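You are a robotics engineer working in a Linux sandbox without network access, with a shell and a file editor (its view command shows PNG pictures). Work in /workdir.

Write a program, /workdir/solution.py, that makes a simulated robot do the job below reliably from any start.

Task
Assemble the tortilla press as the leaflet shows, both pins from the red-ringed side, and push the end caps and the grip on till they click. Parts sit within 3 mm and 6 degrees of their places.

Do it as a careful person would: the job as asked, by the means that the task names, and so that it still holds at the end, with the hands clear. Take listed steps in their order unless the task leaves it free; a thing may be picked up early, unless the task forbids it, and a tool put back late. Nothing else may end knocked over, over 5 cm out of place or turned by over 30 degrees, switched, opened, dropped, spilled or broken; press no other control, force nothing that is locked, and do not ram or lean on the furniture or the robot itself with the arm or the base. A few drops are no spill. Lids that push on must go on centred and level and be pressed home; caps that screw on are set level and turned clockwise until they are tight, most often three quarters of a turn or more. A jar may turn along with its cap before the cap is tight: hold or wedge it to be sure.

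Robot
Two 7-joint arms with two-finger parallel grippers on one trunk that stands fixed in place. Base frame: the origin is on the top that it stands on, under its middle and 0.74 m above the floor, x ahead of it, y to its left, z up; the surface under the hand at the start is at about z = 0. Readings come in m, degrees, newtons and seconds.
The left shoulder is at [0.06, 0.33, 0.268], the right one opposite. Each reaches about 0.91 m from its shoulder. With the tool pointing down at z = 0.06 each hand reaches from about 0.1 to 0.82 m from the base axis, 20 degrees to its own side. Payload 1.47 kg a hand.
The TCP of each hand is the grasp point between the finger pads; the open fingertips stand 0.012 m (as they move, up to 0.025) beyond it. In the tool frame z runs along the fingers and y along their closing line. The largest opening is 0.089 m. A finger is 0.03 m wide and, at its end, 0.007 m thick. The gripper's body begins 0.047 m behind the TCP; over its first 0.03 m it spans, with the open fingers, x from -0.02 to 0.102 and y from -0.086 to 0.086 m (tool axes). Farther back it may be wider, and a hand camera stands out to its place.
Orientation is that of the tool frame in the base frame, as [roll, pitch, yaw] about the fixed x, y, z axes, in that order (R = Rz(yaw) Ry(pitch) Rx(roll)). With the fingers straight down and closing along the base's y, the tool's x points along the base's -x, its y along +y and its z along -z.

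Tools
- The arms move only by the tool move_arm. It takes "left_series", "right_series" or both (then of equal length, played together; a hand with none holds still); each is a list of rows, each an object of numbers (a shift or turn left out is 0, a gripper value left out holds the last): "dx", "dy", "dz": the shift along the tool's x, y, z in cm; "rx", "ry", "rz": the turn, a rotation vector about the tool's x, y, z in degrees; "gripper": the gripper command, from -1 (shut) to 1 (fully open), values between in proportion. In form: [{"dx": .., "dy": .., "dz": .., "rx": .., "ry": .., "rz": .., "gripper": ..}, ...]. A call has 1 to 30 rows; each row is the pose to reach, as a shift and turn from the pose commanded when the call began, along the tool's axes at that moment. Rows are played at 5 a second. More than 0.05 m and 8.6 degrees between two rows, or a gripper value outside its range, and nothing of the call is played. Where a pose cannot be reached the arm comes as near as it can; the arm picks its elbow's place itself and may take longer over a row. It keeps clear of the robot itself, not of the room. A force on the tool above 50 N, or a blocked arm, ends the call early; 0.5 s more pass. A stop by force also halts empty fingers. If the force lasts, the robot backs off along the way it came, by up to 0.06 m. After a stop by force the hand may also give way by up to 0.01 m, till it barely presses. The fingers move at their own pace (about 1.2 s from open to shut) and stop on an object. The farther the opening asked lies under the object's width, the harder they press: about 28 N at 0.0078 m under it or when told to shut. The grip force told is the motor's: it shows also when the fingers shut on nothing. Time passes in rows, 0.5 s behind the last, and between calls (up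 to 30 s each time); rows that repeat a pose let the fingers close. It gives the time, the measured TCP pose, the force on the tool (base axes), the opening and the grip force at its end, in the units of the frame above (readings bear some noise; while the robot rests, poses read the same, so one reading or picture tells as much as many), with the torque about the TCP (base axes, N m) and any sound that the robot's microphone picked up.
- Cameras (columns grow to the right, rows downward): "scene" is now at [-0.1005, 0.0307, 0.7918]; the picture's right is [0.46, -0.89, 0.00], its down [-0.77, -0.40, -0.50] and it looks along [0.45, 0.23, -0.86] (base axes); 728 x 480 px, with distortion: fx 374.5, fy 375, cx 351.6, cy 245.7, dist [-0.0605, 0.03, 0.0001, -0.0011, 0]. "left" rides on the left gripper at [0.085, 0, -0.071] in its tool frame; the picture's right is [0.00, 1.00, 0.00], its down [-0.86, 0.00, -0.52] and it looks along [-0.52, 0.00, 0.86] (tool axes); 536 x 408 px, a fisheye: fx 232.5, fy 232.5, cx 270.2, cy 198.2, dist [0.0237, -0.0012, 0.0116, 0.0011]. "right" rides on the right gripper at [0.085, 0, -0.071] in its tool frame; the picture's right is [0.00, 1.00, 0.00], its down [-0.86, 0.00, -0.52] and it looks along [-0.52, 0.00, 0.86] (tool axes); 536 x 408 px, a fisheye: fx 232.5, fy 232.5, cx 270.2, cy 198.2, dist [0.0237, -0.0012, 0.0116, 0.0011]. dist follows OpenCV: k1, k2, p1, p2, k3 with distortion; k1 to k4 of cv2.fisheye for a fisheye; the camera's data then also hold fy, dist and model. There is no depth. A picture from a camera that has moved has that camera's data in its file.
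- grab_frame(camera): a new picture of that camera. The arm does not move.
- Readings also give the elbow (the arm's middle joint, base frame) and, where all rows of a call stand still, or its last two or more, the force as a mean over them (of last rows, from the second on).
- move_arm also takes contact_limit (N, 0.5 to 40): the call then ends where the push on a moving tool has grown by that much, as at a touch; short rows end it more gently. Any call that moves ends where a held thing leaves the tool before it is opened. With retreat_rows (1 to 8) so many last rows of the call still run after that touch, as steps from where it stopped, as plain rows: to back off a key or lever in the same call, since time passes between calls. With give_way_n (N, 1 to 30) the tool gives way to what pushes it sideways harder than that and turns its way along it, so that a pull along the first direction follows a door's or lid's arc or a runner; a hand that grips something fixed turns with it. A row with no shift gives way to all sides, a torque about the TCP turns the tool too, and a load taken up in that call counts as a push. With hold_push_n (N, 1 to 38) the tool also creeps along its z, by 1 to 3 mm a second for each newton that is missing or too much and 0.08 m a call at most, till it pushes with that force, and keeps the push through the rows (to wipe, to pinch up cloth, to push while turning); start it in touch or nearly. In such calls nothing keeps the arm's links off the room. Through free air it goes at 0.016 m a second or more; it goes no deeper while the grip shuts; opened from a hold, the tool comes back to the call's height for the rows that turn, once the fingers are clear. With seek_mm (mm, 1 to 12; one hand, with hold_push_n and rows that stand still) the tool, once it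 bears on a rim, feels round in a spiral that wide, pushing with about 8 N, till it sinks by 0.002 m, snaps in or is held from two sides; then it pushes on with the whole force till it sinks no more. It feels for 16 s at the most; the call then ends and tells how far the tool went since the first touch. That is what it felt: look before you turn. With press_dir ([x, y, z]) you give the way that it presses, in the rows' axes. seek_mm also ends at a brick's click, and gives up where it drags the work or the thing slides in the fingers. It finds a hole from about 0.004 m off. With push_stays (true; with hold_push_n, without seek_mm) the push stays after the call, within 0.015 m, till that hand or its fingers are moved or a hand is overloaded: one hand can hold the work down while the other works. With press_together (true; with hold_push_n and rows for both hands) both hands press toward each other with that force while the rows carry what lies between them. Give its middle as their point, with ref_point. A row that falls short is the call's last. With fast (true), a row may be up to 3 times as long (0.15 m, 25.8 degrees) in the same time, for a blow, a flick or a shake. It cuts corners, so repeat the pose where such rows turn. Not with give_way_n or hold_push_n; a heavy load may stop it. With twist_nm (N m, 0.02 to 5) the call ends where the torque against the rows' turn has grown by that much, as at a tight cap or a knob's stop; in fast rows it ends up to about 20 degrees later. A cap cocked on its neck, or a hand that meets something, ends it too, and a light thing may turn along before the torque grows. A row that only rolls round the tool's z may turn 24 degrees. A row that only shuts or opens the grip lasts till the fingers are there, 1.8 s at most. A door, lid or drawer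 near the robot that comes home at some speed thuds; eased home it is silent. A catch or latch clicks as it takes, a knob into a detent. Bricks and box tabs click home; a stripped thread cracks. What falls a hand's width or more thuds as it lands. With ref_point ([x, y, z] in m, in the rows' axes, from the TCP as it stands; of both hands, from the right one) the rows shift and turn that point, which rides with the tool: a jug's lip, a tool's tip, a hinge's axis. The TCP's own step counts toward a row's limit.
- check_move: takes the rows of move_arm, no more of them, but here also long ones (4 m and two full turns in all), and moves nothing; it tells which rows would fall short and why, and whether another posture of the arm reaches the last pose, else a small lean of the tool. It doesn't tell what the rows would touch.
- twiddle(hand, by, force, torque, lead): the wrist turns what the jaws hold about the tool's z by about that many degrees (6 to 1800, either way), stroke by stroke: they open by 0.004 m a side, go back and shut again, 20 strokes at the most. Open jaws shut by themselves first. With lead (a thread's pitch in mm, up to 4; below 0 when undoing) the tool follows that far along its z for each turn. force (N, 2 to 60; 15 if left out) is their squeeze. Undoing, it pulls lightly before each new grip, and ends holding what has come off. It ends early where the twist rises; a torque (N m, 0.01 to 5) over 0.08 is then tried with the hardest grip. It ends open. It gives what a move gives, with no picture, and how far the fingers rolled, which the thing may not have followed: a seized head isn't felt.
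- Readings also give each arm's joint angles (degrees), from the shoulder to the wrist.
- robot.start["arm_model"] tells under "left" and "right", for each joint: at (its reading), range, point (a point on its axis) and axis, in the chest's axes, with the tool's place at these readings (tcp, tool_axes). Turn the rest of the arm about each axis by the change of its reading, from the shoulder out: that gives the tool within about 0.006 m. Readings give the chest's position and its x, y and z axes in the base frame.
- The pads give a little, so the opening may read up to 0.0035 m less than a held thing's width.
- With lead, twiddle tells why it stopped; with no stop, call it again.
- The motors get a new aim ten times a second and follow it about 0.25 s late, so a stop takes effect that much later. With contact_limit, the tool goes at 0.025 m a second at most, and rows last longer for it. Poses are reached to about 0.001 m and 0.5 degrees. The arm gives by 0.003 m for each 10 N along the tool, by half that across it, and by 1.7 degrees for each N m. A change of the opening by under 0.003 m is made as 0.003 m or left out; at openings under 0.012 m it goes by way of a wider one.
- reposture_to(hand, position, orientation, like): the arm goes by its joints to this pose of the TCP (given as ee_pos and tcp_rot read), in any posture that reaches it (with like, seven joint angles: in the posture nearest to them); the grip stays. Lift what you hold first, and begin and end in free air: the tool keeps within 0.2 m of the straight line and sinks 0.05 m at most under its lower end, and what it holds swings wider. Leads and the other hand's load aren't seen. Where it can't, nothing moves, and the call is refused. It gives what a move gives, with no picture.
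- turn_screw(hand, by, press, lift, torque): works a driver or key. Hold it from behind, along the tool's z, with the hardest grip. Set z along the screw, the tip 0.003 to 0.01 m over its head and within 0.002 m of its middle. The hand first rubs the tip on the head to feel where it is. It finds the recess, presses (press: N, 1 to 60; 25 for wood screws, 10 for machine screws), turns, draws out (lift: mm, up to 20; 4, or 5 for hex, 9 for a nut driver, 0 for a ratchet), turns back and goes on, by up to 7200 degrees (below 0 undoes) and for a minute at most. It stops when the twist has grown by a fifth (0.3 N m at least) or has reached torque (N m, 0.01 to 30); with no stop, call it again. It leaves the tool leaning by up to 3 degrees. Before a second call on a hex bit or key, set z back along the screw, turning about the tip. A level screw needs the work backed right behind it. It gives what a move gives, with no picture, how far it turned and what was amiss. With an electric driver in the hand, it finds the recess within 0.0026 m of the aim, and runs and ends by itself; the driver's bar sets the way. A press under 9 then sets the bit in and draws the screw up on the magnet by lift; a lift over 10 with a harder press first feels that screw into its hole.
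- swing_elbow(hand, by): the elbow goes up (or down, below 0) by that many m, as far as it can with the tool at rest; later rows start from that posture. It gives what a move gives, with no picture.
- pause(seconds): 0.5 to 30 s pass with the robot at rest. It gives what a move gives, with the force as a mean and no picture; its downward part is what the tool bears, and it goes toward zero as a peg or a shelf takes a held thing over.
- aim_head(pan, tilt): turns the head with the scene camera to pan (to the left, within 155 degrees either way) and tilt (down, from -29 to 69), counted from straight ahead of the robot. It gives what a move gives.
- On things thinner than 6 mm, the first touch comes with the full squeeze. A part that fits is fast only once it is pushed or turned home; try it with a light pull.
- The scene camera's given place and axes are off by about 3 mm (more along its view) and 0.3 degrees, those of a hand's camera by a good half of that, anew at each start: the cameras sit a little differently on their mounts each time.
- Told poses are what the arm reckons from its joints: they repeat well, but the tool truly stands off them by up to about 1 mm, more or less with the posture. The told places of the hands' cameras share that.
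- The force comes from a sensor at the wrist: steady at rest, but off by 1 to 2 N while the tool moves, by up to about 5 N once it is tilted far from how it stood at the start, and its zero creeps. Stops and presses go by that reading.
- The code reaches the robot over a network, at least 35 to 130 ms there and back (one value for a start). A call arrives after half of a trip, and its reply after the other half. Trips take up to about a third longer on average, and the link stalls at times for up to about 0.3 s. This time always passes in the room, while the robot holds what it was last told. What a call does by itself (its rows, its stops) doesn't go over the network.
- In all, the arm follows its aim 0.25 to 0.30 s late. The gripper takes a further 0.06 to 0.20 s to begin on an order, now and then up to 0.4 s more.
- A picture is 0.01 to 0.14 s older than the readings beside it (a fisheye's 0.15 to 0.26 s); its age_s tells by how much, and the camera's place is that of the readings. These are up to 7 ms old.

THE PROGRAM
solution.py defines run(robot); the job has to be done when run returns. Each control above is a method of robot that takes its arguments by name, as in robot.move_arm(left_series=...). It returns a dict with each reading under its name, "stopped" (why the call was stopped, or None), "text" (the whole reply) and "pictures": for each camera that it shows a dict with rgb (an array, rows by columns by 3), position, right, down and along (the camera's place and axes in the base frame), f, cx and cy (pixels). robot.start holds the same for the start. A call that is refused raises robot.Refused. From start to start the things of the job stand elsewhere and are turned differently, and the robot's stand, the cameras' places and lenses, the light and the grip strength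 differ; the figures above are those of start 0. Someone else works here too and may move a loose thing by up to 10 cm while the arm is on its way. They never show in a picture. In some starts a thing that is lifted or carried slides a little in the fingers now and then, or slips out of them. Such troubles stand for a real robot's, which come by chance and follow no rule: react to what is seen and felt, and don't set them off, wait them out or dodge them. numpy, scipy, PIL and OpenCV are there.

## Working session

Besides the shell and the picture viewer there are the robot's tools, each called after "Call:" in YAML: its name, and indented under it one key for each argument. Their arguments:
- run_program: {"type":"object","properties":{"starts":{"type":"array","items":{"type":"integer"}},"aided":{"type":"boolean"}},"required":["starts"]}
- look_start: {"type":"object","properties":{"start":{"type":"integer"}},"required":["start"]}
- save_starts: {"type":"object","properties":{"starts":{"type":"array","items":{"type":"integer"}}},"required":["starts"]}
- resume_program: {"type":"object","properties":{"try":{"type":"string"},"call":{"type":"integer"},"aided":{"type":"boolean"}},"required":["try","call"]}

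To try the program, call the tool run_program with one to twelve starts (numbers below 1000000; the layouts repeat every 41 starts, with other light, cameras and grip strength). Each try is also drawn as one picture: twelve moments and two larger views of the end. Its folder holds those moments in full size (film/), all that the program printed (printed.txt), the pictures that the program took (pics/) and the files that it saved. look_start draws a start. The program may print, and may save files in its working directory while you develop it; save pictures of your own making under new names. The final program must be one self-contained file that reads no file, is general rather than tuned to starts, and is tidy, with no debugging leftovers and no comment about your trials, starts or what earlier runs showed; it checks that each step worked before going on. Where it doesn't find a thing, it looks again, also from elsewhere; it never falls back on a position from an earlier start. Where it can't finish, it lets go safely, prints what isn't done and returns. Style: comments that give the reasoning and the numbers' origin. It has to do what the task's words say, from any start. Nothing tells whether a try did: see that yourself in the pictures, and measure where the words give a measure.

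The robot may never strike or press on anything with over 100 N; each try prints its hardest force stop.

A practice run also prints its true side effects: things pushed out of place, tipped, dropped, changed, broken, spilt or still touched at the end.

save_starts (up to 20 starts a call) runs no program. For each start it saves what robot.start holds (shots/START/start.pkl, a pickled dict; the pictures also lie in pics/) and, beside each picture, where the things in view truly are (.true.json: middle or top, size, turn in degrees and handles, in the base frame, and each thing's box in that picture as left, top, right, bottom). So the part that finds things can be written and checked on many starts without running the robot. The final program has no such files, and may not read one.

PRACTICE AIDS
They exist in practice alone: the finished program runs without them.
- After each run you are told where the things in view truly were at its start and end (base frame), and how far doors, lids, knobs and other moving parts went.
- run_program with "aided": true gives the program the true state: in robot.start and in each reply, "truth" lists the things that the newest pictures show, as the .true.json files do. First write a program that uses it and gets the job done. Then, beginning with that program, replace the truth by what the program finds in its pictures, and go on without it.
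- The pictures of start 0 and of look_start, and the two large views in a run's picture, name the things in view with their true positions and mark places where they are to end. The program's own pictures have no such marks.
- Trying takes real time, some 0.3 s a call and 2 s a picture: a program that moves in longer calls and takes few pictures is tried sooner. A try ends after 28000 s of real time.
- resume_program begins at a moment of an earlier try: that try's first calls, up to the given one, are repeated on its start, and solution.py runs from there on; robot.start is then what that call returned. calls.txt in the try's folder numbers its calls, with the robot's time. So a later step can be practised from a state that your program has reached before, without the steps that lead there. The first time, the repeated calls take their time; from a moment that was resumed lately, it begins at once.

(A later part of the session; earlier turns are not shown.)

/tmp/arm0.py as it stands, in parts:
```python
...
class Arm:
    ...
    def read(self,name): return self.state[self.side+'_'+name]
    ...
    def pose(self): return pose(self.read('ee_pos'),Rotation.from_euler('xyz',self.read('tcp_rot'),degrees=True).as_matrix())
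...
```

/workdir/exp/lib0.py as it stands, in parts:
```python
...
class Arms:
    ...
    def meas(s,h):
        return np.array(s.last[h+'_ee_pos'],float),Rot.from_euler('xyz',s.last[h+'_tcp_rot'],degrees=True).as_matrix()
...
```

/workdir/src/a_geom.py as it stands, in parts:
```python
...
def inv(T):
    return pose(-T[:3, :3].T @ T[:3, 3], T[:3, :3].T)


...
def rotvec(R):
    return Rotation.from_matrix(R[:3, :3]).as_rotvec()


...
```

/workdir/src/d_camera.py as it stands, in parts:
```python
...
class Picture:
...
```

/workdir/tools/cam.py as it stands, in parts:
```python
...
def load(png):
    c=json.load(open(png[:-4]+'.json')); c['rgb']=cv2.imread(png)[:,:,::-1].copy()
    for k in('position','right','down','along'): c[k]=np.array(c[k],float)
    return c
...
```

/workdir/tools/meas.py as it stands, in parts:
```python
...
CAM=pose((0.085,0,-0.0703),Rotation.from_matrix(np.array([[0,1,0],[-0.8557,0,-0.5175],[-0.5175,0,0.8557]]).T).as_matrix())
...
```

```bash
cd /workdir; cat > /tmp/f.py <<'E'
exec(open('/workdir/tools/meas.py').read())
log=pickle.load(open('/workdir/runs/007_start22/log.pkl','rb'))
S={}
for i,(n,kw,r) in enumerate(log):
    S.update(r)
    if n=='pause': print(r['text'])
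    for h,d in r.get('pictures',{}).items():
        if h=='scene': continue
        T=pose(S[h+'_ee_pos'],Rotation.from_euler('xyz',S[h+'_tcp_rot'],degrees=True).as_matrix())
        M=inv(T)@Picture(d).frame
        print(i,n,h,M[:3,3]*1000,np.degrees(rotvec(inv(CAM)@M)))
print([ (r['left_ee_pos'],r['left_tcp_rot']) for n,kw,r in log[55:70] if 'left_ee_pos' in r])
print([ (r['right_ee_pos'],r['right_tcp_rot']) for n,kw,r in log[30:42] if 'left_ee_pos' in r])
E
python3 /tmp/f.py
```

```text
0 start right [ 84.9  -0.1 -70.6] [ 0.04 -0.03  0.07]
0 start left [ 84.5   0.4 -70.2] [-0.01 -0.06  0.08]
time_s: 19.3
left_ee_pos: [0.4628, 0.0114, 0.3328]
left_tcp_rot: [-180.0, 0.0, -180.0]
left_wrist_force: [-0.1, -0.1, 0.1]
left_mean force: [-0.01, -0.14, 0.08]
left_ft_torque: [0.01, -0.01, 0.0]
left_opening: 0.0888
left_grasp_force: 0.1
left_joint angles: [27.9, 7.1, 11.4, 91.4, -1.4, 81.7, -140.6]
left_elbow: [0.1319, 0.2798, 0.5521]
right_ee_pos: [0.3403, -0.3688, 0.0894]
right_tcp_rot: [179.9, 0.1, 2.8]
right_wrist_force: [0.4, 0.1, -0.9]
right_mean force: [0.23, 0.18, -0.84]
right_ft_torque: [-0.01, 0.12, 0.0]
right_opening: 0.0261
right_grasp_force: 27.9
right_joint angles: [-13.1, -22.8, 6.0, 164.7, 3.5, 38.1, -13.1]
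right_elbow: [-0.002, -0.31, 0.558]
chest position: [0.0001, 0.0003, 0.268]
chest axes: [[1.0, 0.0, 0.0], [0.0, 1.0, 0.0], [0.0, 0.0, 1.0]]
head pan, tilt: [-10.7, 58.6]
13 grab_frame right [ 85.37   0.3  -70.45] [0.08 0.01 0.09]
18 grab_frame right [ 84.58  -0.12 -70.25] [-0.   -0.03  0.06]
23 grab_frame right [ 84.7   -0.06 -70.5 ] [-0.04 -0.05  0.08]
time_s: 58.7
left_ee_pos: [0.4432, 0.0487, 0.0908]
left_tcp_rot: [180.0, 0.2, -8.6]
left_wrist_force: [-0.1, 0.0, -5.1]
left_mean force: [-0.02, 0.05, -5.16]
left_ft_torque: [0.0, -0.02, 0.0]
left_opening: 0.0159
left_grasp_force: 28.1
left_joint angles: [31.1, 12.6, 5.2, 125.9, -1.5, 41.8, 28.8]
left_elbow: [0.1559, 0.2672, 0.5429]
right_ee_pos: [0.3495, -0.5005, 0.2005]
right_tcp_rot: [-180.0, 0.1, -89.8]
right_wrist_force: [0.1, 0.4, 0.0]
right_mean force: [0.07, 0.3, 0.13]
right_ft_torque: [-0.05, 0.01, 0.01]
right_opening: 0.0453
right_grasp_force: 0.0
right_joint angles: [-32.5, -24.6, 1.8, 145.4, 1.0, 59.2, 58.5]
right_elbow: [-0.0019, -0.289, 0.5559]
chest position: [0.0001, 0.0003, 0.268]
chest axes: [[1.0, 0.0, -0.0001], [0.0, 1.0, 0.0], [0.0001, 0.0, 1.0]]
head pan, tilt: [-10.7, 58.6]
37 grab_frame left [ 85.77  -0.37 -70.4 ] [0.05 0.02 0.08]
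42 grab_frame left [ 85.64  -0.37 -70.05] [ 0.09 -0.01  0.08]
47 grab_frame left [ 85.51  -0.61 -69.7 ] [ 0.06 -0.08  0.07]
63 grab_frame right [ 85.21   0.15 -70.05] [ 0.02 -0.12  0.05]
68 grab_frame right [ 85.38  -0.23 -70.15] [ 0.02 -0.03  0.09]
83 grab_frame right [ 85.4  -0.1 -70.2] [ 0.05 -0.09  0.08]
[([0.3498, 0.2997, 0.2], [-179.9, 0.2, 90.0]), ([0.3498, 0.2997, 0.2], [-179.9, 0.2, 90.0]), ([0.3498, 0.2997, 0.2], [-179.9, 0.2, 90.0]), ([0.3498, 0.2997, 0.2], [-179.9, 0.2, 90.0]), ([0.3498, 0.2997, 0.2], [-179.9, 0.2, 90.0]), ([0.3498, 0.2997, 0.2], [-179.9, 0.2, 90.0]), ([0.3498, 0.2997, 0.2], [-179.9, 0.2, 90.0]), ([0.3498, 0.2997, 0.2], [-179.9, 0.2, 90.0]), ([0.3499, 0.2997, 0.2], [-179.9, 0.2, 90.0]), ([0.3498, 0.2997, 0.2], [-179.9, 0.2, 90.0]), ([0.3498, 0.2997, 0.2], [-179.9, 0.2, 90.0]), ([0.3498, 0.2997, 0.2], [-179.9, 0.2, 90.0]), ([0.3498, 0.2998, 0.2], [-179.9, 0.2, 90.0])]
[([0.3495, -0.5005, 0.2005], [-180.0, 0.1, -89.8]), ([0.3495, -0.5005, 0.2005], [-180.0, 0.1, -89.8]), ([0.3495, -0.5005, 0.2005], [-180.0, 0.1, -89.8]), ([0.3495, -0.5005, 0.2005], [-180.0, 0.1, -89.8]), ([0.3495, -0.5005, 0.2005], [-180.0, 0.1, -89.8]), ([0.3495, -0.5005, 0.2004], [-180.0, 0.1, -89.8]), ([0.3495, -0.5005, 0.2005], [-180.0, 0.1, -89.8]), ([0.3495, -0.5005, 0.2004], [-180.0, 0.1, -89.8]), ([0.3495, -0.5005, 0.2004], [-180.0, 0.1, -89.8]), ([0.3495, -0.5005, 0.2004], [-180.0, 0.1, -89.8]), ([0.3495, -0.5005, 0.2004], [-180.0, 0.1, -89.8])]
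```

View /workdir/runs/007_start22/film.png

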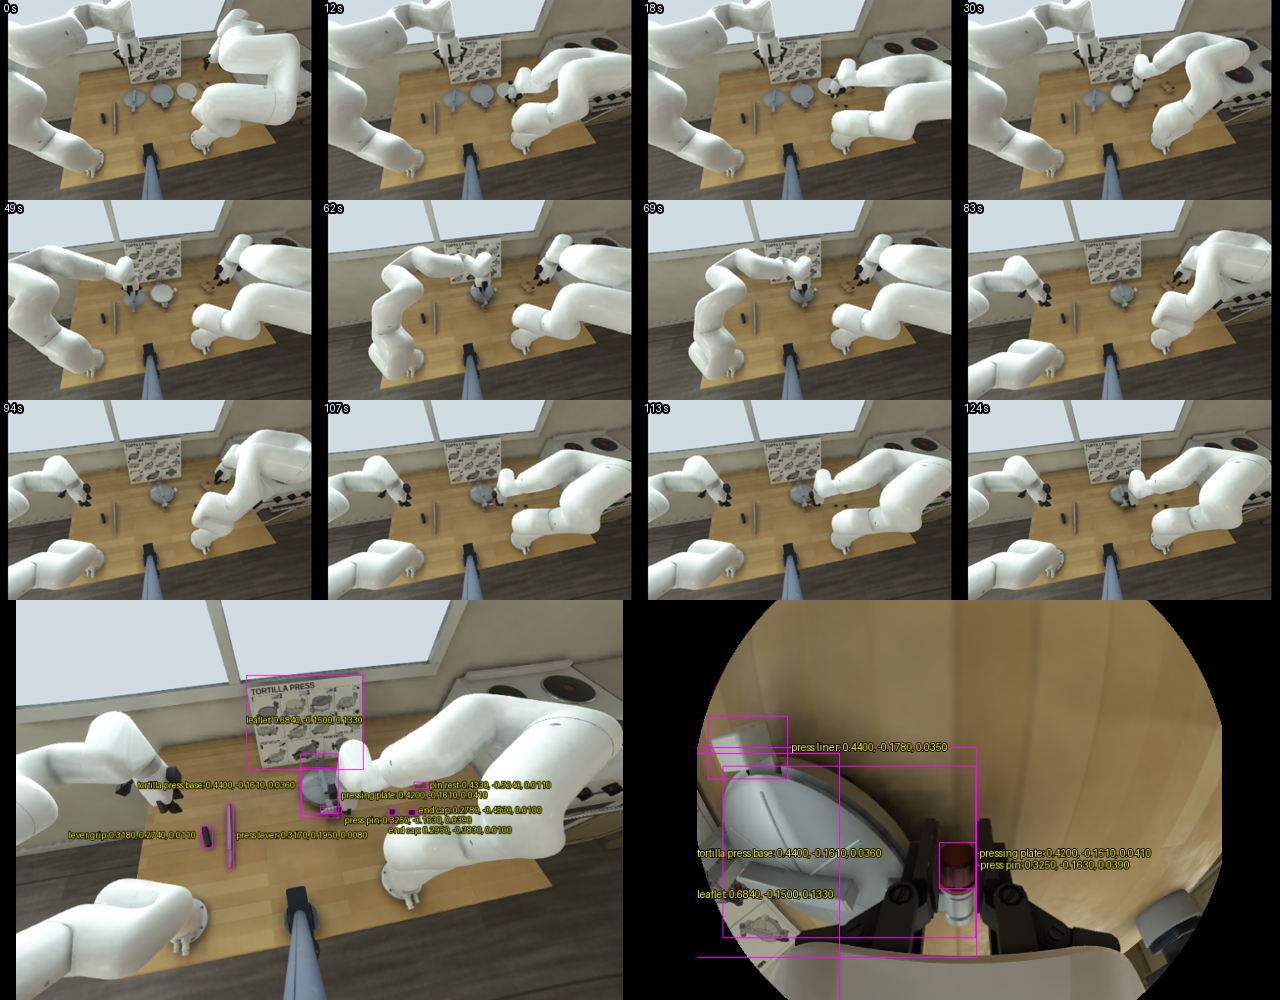

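```bash
cd /workdir && ls -la . src exp tools runs
```

```text
.:
total 88
drwxr-xr-x  9 agent agent  4096 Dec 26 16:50 .
drwxr-xr-x 22 root  root   4096 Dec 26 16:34 ..
drwxr-xr-x  2 agent agent  4096 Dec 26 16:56 exp
-rw-r--r--  1 agent agent 40489 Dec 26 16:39 layouts.txt
drwxr-xr-x  2 agent agent  4096 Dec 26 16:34 pics
drwxr-xr-x  6 agent agent  4096 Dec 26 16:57 runs
drwxr-xr-x 46 agent agent  4096 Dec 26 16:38 shots
-rw-r--r--  1 agent agent  8084 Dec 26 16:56 solution.py
drwxr-xr-x  2 agent agent  4096 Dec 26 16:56 src
drwxr-xr-x  3 agent agent  4096 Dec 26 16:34 start0
drwxr-xr-x  2 agent agent  4096 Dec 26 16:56 tools

exp:
total 32
drwxr-xr-x 2 agent agent 4096 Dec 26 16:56 .
drwxr-xr-x 9 agent agent 4096 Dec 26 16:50 ..
-rw-r--r-- 1 agent agent 3538 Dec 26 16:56 arm0.py
-rw-r--r-- 1 agent agent 1036 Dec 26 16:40 e1.py
-rw-r--r-- 1 agent agent 2580 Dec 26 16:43 e2.py
-rw-r--r-- 1 agent agent 1781 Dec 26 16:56 e3.py
-rw-r--r-- 1 agent agent 4698 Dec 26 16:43 lib0.py

runs:
total 24
drwxr-xr-x 6 agent agent 4096 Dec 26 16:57 .
drwxr-xr-x 9 agent agent 4096 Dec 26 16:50 ..
drwxr-xr-x 3 agent agent 4096 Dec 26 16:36 002_start1
drwxr-xr-x 4 agent agent 4096 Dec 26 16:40 005_start16
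drwxr-xr-x 4 agent agent 4096 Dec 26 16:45 006_start22
drwxr-xr-x 4 agent agent 4096 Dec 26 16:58 007_start22

src:
total 32
drwxr-xr-x 2 agent agent 4096 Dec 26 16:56 .
drwxr-xr-x 9 agent agent 4096 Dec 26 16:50 ..
-rw-r--r-- 1 agent agent 1972 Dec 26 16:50 a_geom.py
-rw-r--r-- 1 agent agent 5315 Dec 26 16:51 b_solids.py
-rw-r--r-- 1 agent agent 2834 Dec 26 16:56 c_parts.py
-rw-r--r-- 1 agent agent 7467 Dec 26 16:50 d_camera.py

tools:
total 36
drwxr-xr-x 2 agent agent 4096 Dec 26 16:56 .
drwxr-xr-x 9 agent agent 4096 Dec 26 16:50 ..
-rw-r--r-- 1 agent agent 1026 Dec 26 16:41 cam.py
-rw-r--r-- 1 agent agent 2535 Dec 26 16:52 dev.py
-rw-r--r-- 1 agent agent  637 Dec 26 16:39 layouts.py
-rw-r--r-- 1 agent agent 2160 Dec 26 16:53 meas.py
-rw-r--r-- 1 agent agent  513 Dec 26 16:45 mont.py
-rw-r--r-- 1 agent agent 1644 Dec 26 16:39 plotlay.py
-rw-r--r-- 1 agent agent  793 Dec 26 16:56 recorder.py
```

```bash
cd /workdir && cat src/a_geom.py src/b_solids.py
```

```text
import itertools

import cv2
import numpy as np
from scipy import ndimage
from scipy.spatial.transform import Rotation

MM = 0.001


# ----------------------------------------------------------------------------
# Poses (4 x 4 matrices; metres and degrees)
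# ----------------------------------------------------------------------------

def pose(p=(0, 0, 0), rot=None):
    T = np.eye(4)
    T[:3, 3] = p
    if rot is not None:
        T[:3, :3] = rot
    return T


def shift(x=0.0, y=0.0, z=0.0):
    return pose((x, y, z))


def turn(axis, degrees):
    c, s = np.cos(np.radians(degrees)), np.sin(np.radians(degrees))
    i, j = {"x": (1, 2), "y": (2, 0), "z": (0, 1)}[axis]
    T = np.eye(4)
    T[i, i] = T[j, j] = c
    T[i, j], T[j, i] = -s, s
    return T


def flat(x, y, yaw, z=0.0):
    return shift(x, y, z) @ turn("z", yaw)


def inv(T):
    return pose(-T[:3, :3].T @ T[:3, 3], T[:3, :3].T)


def apply(T, points):
    return np.asarray(points, float) @ T[:3, :3].T + T[:3, 3]


def rotvec(R):
    return Rotation.from_matrix(R[:3, :3]).as_rotvec()


def from_rotvec(v):
    return Rotation.from_rotvec(v).as_matrix()


def unit(v):
    v = np.asarray(v, float)
    return v / np.maximum(np.linalg.norm(v, axis=-1, keepdims=True), 1e-12)


def wrap(degrees):
    return (degrees + 180.0) % 360.0 - 180.0


def heading(v):
    return float(np.degrees(np.arctan2(v[1], v[0])))


def yaw_of(T):
    return heading(T[:3, 0])


def gap(A, B):
    """Distance (m) and angle (degrees) between two poses."""
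    cos = (np.trace(A[:3, :3].T @ B[:3, :3]) - 1) / 2
    return float(np.linalg.norm(A[:3, 3] - B[:3, 3])), float(np.degrees(np.arccos(np.clip(cos, -1, 1))))


def blend(A, B, share):
    return pose(A[:3, 3] + share * (B[:3, 3] - A[:3, 3]),
                A[:3, :3] @ from_rotvec(share * rotvec(A[:3, :3].T @ B[:3, :3])))


def moved(T, by):
    """T shifted along the axes it is given in."""
    return pose(T[:3, 3] + np.asarray(by, float), T[:3, :3])


# ----------------------------------------------------------------------------
# Shapes: each thing is a set of convex solids, with sample points on their edges
# ----------------------------------------------------------------------------

class Solid:
    """A convex solid spanned by rings of corners (mm), all of equal count."""

    def __init__(self, rings, tone, creases=True):
        rings = np.asarray(rings, float) * MM
        count, sides = rings.shape[:2]
        self.tone, self.corners = tone, rings.reshape(-1, 3)
        self.middle = self.corners.mean(0)
        self.radius = np.linalg.norm(self.corners - self.middle, axis=1).max()
        ahead = np.roll(rings, -1, axis=1)

        def outward(normal, point):
            return unit(normal) * np.sign(np.sum(normal * (point - self.middle), -1, keepdims=True))

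        wall = outward(np.cross(ahead[:-1] - rings[:-1], rings[1:] - rings[:-1]), rings[:-1])
        ends = [outward(np.cross(r[1] - r[0], r[2] - r[1]), r[0]) for r in (rings[0], rings[-1])]
        self.normals = np.vstack([wall.reshape(-1, 3), ends])
        self.offsets = np.sum(self.normals * np.vstack([rings[:-1].reshape(-1, 3), rings[0, 0], rings[-1, 0]]), 1)
        faces = np.concatenate([np.tile(ends[0], (1, sides, 1)), wall, np.tile(ends[1], (1, sides, 1))])
        edges = [(rings[k, i], ahead[k, i], faces[k, i], faces[k + 1, i]) for k in range(count) for i in range(sides)]
        edges += [(rings[k, i], rings[k + 1, i], wall[k, i - 1], wall[k, i])
                  for k in range(count - 1) for i in range(sides)]
        # Faces that meet at under 60 degrees show no edge of their own, only an outline.
        self.edges = [(a, b, m, n, creases and m @ n < 0.5) for a, b, m, n in edges]


def box(xs, ys, zs, tone, creases=True):
    return Solid([[(xs[0], ys[0], z), (xs[1], ys[0], z), (xs[1], ys[1], z), (xs[0], ys[1], z)] for z in zs],
                 tone, creases)


def ring(axis, centre, place, radius, sides):
    angle = (np.arange(sides) + 0.5) * 2 * np.pi / sides
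    k = "xyz".index(axis)
    points = np.tile(np.asarray(centre, float), (sides, 1))
    points[:, k] += place
    points[:, (k + 1) % 3] += radius * np.cos(angle)
    points[:, (k + 2) % 3] += radius * np.sin(angle)
    return points


def lathe(axis, centre, profile, tone, sides=24, creases=True):
    """A solid of revolution; profile lists (place along the axis, radius)."""
    return Solid([ring(axis, centre, s, r, sides) for s, r in profile], tone, creases)


def mark(points, normal, closed=False):
    """Edges along points (mm) on a face with that normal: a recess, a hole's mouth."""
    points, normal = np.asarray(points, float) * MM, unit(normal)
    return [(a, b, normal, normal, True) for a, b in zip(points if closed else points[:-1], np.roll(points, -1, 0))]


class Shape:
    def __init__(self, solids, marks=(), spacing=1.5):
        self.solids = solids
        rows = []
        for k, edges in enumerate([solid.edges for solid in solids] + [marks]):
            for a, b, m, n, crease in edges:
                length = np.linalg.norm(b - a)
                count = max(1, int(round(length / (spacing * MM))))
                rows += [(*(a + (b - a) * (i + 0.5) / count), *((b - a) / length), *m, *n, crease, k, length / count)
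                         for i in range(count)]
        rows = np.array(rows)
        # Edges that lie on or inside another solid of the same thing can't be seen.
        seen = np.ones(len(rows), bool)
        for k, solid in enumerate(solids):
            outside = (rows[:, :3] @ solid.normals.T - solid.offsets).max(1) > 0.1 * MM
            seen &= outside | (rows[:, 13] == k) | (rows[:, 13] == len(solids))
        rows = rows[seen]
        self.points, self.tangents, self.left, self.right = (rows[:, i:i + 3] for i in (0, 3, 6, 9))
        self.crease, self.owner, self.length = rows[:, 12] > 0, rows[:, 13].astype(int), rows[:, 14]
        self.corners = np.vstack([s.corners for s in solids] or [self.points])

    def hides(self, eye, points, skin=0.2 * MM):
        """Which points the shape hides from the eye (all in the shape's frame)."""
        hidden = np.zeros(len(points), bool)
        rays = points - eye
        for solid in self.solids:
            share = np.clip(rays @ (solid.middle - eye) / np.sum(rays * rays, 1), 0, 1)
            near = np.flatnonzero(np.linalg.norm(eye + share[:, None] * rays - solid.middle, axis=1) < solid.radius)
            if len(near):
                slope = rays[near] @ solid.normals.T
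                room = solid.offsets - skin - solid.normals @ eye
                cross = room / np.where(np.abs(slope) < 1e-12, 1e-12, slope)
                enter = np.where(slope < 0, cross, 0).max(1)
                leave = np.where(slope >= 0, cross, 1).min(1)
                hidden[near[enter < np.minimum(leave, 1)]] = True
        return hidden

    def edges_from(self, eye):
        """The edge samples that show from the eye, and which of them are outline."""
        to_eye = eye - self.points
        left, right = np.sum(self.left * to_eye, 1) > 0, np.sum(self.right * to_eye, 1) > 0
        index = np.flatnonzero((left != right) | (self.crease & left))
        index = index[~self.hides(eye, self.points[index])]
        return index, (left != right)[index]
```

```bash
cd /workdir && cat src/c_parts.py src/d_camera.py
```

```text
# ----------------------------------------------------------------------------
# The parts (mm, measured by fitting these shapes to close pictures)
# The press's frame: origin on the table under the dish's middle, x to the red rings,
# y to the tall ears. Pins, caps and the grip have their x along their axis.
# ----------------------------------------------------------------------------

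HINGE = (0, -115, 38)       # middle of the plate's hinge
PIVOT = (0, 115, 61)        # middle of the lever's hinge


def mouths(centre, faces, radius):
    return [e for x, side in faces for e in mark(ring("x", centre, x, radius, 16), (side, 0, 0), True)]


def base_shape():
    solids = [lathe("z", (0, 0, 0), [(15.5, 88), (25.5, 88)], "metal", 72),
              box((-22, 22), (-124.8, 124.8), (11.5, 22), "metal")]
    arc = np.radians(np.linspace(12, 348, 60))
    marks = mark(np.c_[80.2 * np.cos(arc), 80.2 * np.sin(arc), np.full(60, 25.5)], (0, 0, 1))
    for centre, inner in ((HINGE, 13), (PIVOT, 7)):
        _, y, z = centre
        solids += [lathe("x", centre, [(-22, 9.7), (-21, 10.7), (-inner - 1, 10.7), (-inner, 9.7)], "metal"),
                   lathe("x", centre, [(inner, 9.7), (inner + 1, 10.7), (19, 10.7)], "metal"),
                   lathe("x", centre, [(19, 10.6), (21.7, 10.6), (22.7, 9.6)], "red")]
        solids += [box((s * inner, s * 22), (y - 9.7, y + 9.7), (22, z - 4.6), "metal") for s in (1, -1)]
        marks += mouths(centre, ((22.7, 1), (-22, -1), (inner, -1), (-inner, 1)), 6)
    return Shape(solids, marks, 2.0)


BASE = base_shape()
LINER = Shape([lathe("z", (0, 0, 0), [(0, 79.6), (3, 79.6)], "white", 72),
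               box((70, 93), (-13, 13), (0, 3), "white"),
               box((92.3, 112.1), (-12.8, 12.8), (0, 20.5), "white")], (), 2.0)
PLATE = Shape([lathe("z", (0, 0, 0), [(0, 83.8), (4, 83.8)], "metal", 72),
               box((-7, 7), (-44.4, 59.3), (4, 25), "metal"),
               box((-11.3, 11.3), (-109, -70.2), (2.5, 14.6), "metal"),
               lathe("x", (0, -114.6, 11.5), [(-11.3, 8.6), (-10.3, 9.6), (10.3, 9.6), (11.3, 8.6)], "metal")],
              (), 2.0)
LEVER = Shape([box((-5.7, 5.7), (-173.8, -5), (-7.5, 7.5), "metal"),
               lathe("x", (0, 0, 0), [(-5.7, 7.4), (-4.9, 8.2), (4.9, 8.2), (5.7, 7.4)], "metal"),
               lathe("y", (0, 0, 0), [(-234, 3.5), (-229.5, 5.5), (-173.8, 5.5)], "metal")],
              mouths((0, 0, 0), ((5.7, 1), (-5.7, -1)), 5), 2.0)
PIN = Shape([lathe("x", (0, 0, 0), [(0, 10), (16, 10), (17, 9)], "red"),
             lathe("x", (0, 0, 0), [(-60, 1.2), (-54, 3.7), (0, 3.7)], "metal")], (), 1.5)
CAP = Shape([lathe("x", (0, 0, 0), [(-18, 8.2), (-16, 10.2), (0, 10.2)], "black", 24, False)], (), 1.0)
GRIP = Shape([lathe("x", (0, 0, 0), [(-74.8, 7.3), (-68.5, 11.2), (0, 11.2)], "black", 24, False)], (), 1.5)


# ----------------------------------------------------------------------------
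# Pictures, and fitting a shape's edges to them
# ----------------------------------------------------------------------------

class Picture:
    def __init__(self, data, frame=None):
        self.rgb = np.ascontiguousarray(data["rgb"])
        self.height, self.width = self.rgb.shape[:2]
        self.fisheye = data["model"] == "fisheye"
        self.focal = np.array([data["f"], data["fy"]], float)
        self.centre = np.array([data["cx"], data["cy"]], float)
        self.dist = np.array(data["dist"], float)
        axes = Rotation.from_matrix(np.array([data[k] for k in ("right", "down", "along")], float).T).as_matrix()
        self.frame = pose(data["position"], axes) if frame is None else frame
        self.blind = np.zeros((self.height, self.width), bool)
        self.screens = []       # (shape, pose) of things that may stand in front of others
        # Brightness and two colour differences. The latter count double: grey metal and
        # wood are often equally bright, and shadows have no colour edge.
        mix = np.array([[0.33, 0.34, 0.33], [1.0, 0.0, -1.0], [0.6, -1.2, 0.6]], np.float32)
        self.tones = cv2.GaussianBlur(self.rgb.astype(np.float32) @ mix.T, (0, 0), 0.6)

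    def project(self, points):
        x, y, z = np.moveaxis((points - self.frame[:3, 3]) @ self.frame[:3, :3], -1, 0)
        k = self.dist
        if self.fisheye:
            r = np.maximum(np.hypot(x, y), 1e-12)
            t = np.minimum(np.arctan2(r, z), 1.6)
            t2 = t * t
            s = t * (1 + t2 * (k[0] + t2 * (k[1] + t2 * (k[2] + t2 * k[3])))) / r
            return np.stack([x * s, y * s], -1) * self.focal + self.centre
        z = np.maximum(z, 0.3 * np.hypot(x, y) + 1e-9)
        x, y = x / z, y / z
        r2 = x * x + y * y
        s = 1 + r2 * (k[0] + r2 * (k[1] + r2 * k[4]))
        return np.stack([x * s + 2 * k[2] * x * y + k[3] * (r2 + 2 * x * x),
                         y * s + k[2] * (r2 + 2 * y * y) + 2 * k[3] * x * y], -1) * self.focal + self.centre

    def shows(self, pixels, border=3):
        u, v = np.round(np.moveaxis(pixels, -1, 0)).astype(int)
        inside = (u >= border) & (v >= border) & (u < self.width - border) & (v < self.height - border)
        return inside & ~self.blind[np.clip(v, 0, self.height - 1), np.clip(u, 0, self.width - 1)]

    @staticmethod
    def sample(image, pixels):
        grid = pixels.reshape(len(pixels), -1, 2).astype(np.float32)
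        values = cv2.remap(image, grid, None, cv2.INTER_LINEAR, borderMode=cv2.BORDER_REPLICATE)
        return values.reshape(pixels.shape[:-1] + image.shape[2:])


class Edges:
    """The edges of a shape at pose T that show in a picture, with the picture's edges near each."""

    def __init__(self, picture, shape, T, reach):
        self.picture = picture
        eye = picture.frame[:3, 3]
        index, outline = shape.edges_from(apply(inv(T), eye))
        points = apply(T, shape.points[index])
        pixels = picture.project(points)
        along = picture.project(points + 1e-4 * shape.tangents[index] @ T[:3, :3].T) - pixels
        keep = picture.shows(pixels)
        for other, place in picture.screens:
            if other is not shape or gap(place, T)[0] > 0.015:
                keep &= ~other.hides(apply(inv(place), eye), apply(inv(place), points), skin=-0.6 * MM)
        self.index, self.pixels, along = index[keep], pixels[keep], along[keep]
        self.points = shape.points[self.index]
        # A sample counts by the picture length it stands for, up to 3 pixels.
        span = np.linalg.norm(along, axis=1) / 1e-4 * shape.length[self.index]
        self.weight = np.minimum(span / 3, 1) * np.where(outline[keep], 1.0, 0.6)
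        along = unit(along)
        self.normals = np.stack([-along[:, 1], along[:, 0]], 1)
        self.offsets = self.strength = np.zeros((len(self.index), 1))
        if len(self.index):
            self.search(along, reach)

    def search(self, along, reach):
        steps = np.arange(-2 * reach - 2, 2 * reach + 3) * 0.5
        grid = (self.pixels[:, None, None] + steps[None, :, None, None] * self.normals[:, None, None]
                + np.array([-1.0, 0.0, 1.0])[None, None, :, None] * along[:, None, None])
        profile = self.picture.sample(self.picture.tones, grid).mean(2)
        slope = np.linalg.norm(profile[:, 2:] - profile[:, :-2], axis=2)
        slope /= 20 + 0.8 * profile[:, 1:-1, 0].mean(1, keepdims=True)
        a, b, c = slope[:, :-2], slope[:, 1:-1], slope[:, 2:]
        peaks = np.where((b > a) & (b >= c), b, 0)
        places = steps[2:-2] + 0.25 * (c - a) / np.maximum(2 * b - a - c, 1e-9) * (peaks > 0)
        best = np.argsort(-peaks, axis=1)[:, :4]
        self.offsets = np.take_along_axis(places, best, 1)
        # Grain and the seams of the wood stay under 2 % a pixel; 12 % is a clear edge.
        self.strength = np.clip((np.take_along_axis(peaks, best, 1) - 0.02) / 0.10, 0, 1.5)

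    def miss(self, T):
        return np.sum((self.picture.project(apply(T, self.points)) - self.pixels) * self.normals, 1)

    def pull(self, T, blur):
        """Per sample: how far (pixels) the nearby edges pull, how surely, and how well one matches."""
        away = self.offsets - self.miss(T)[:, None]
        match = self.strength * np.exp(-0.5 * (away / blur) ** 2)
        total = match.sum(1)
        return np.sum(match * away, 1) / np.maximum(total, 1e-9), self.weight * total / (total + 0.15), total


def nudge(T, step):
    """T shifted by step[:3] and turned about its own origin by step[3:] (radians, outer axes)."""
    return pose(T[:3, 3] + step[:3], from_rotvec(step[3:]) @ T[:3, :3])


class Fit:
    """The pose near T at which a shape's edges match the pictures best.

    spread tells how far the pose may be off along and about each axis of `axes` (mm, degrees;
    0 holds it). score is the share of the expected edges that were found, count their amount."""

    def __init__(self, shape, T, pictures, spread, reach=8, axes=None):
        axes = np.eye(3) if axes is None else axes[:3, :3]
        spread = np.array(spread, float) * ([MM] * 3 + [np.pi / 180] * 3)
        basis = (np.kron(np.eye(2), axes) * spread)[:, spread > 0]
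        start, x = T, np.zeros(basis.shape[1])
        blurs = [b for b in (8, 5, 3, 2) if b <= reach / 2] + [1.2, 0.7]
        for blur in blurs:
            seen = [Edges(p, shape, T, int(max(3, 2.2 * blur))) for p in pictures]
            for _ in range(4):
                normal, push = np.eye(len(x)), -x
                for edges in seen:
                    away, weight, _ = edges.pull(T, blur)
                    here = edges.miss(T)
                    slope = np.stack([edges.miss(nudge(start, basis @ (x + d))) - here
                                      for d in 1e-3 * np.eye(len(x))], 1) / 1e-3
                    # Neighbouring samples err alike, so each counts as if it were 2 pixels off.
                    weighted = slope.T * weight / max(blur, 2.0) ** 2
                    normal, push = normal + weighted @ slope, push + weighted @ away
                x = x + np.linalg.solve(normal, push)
                T = nudge(start, basis @ x)
        self.pose = T
        seen = [Edges(p, shape, T, 3) for p in pictures]
        self.count = sum(e.weight.sum() for e in seen)
        self.score = sum(e.weight @ np.minimum(e.pull(T, 0.9)[2], 1) for e in seen) / max(self.count, 1e-9)
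```

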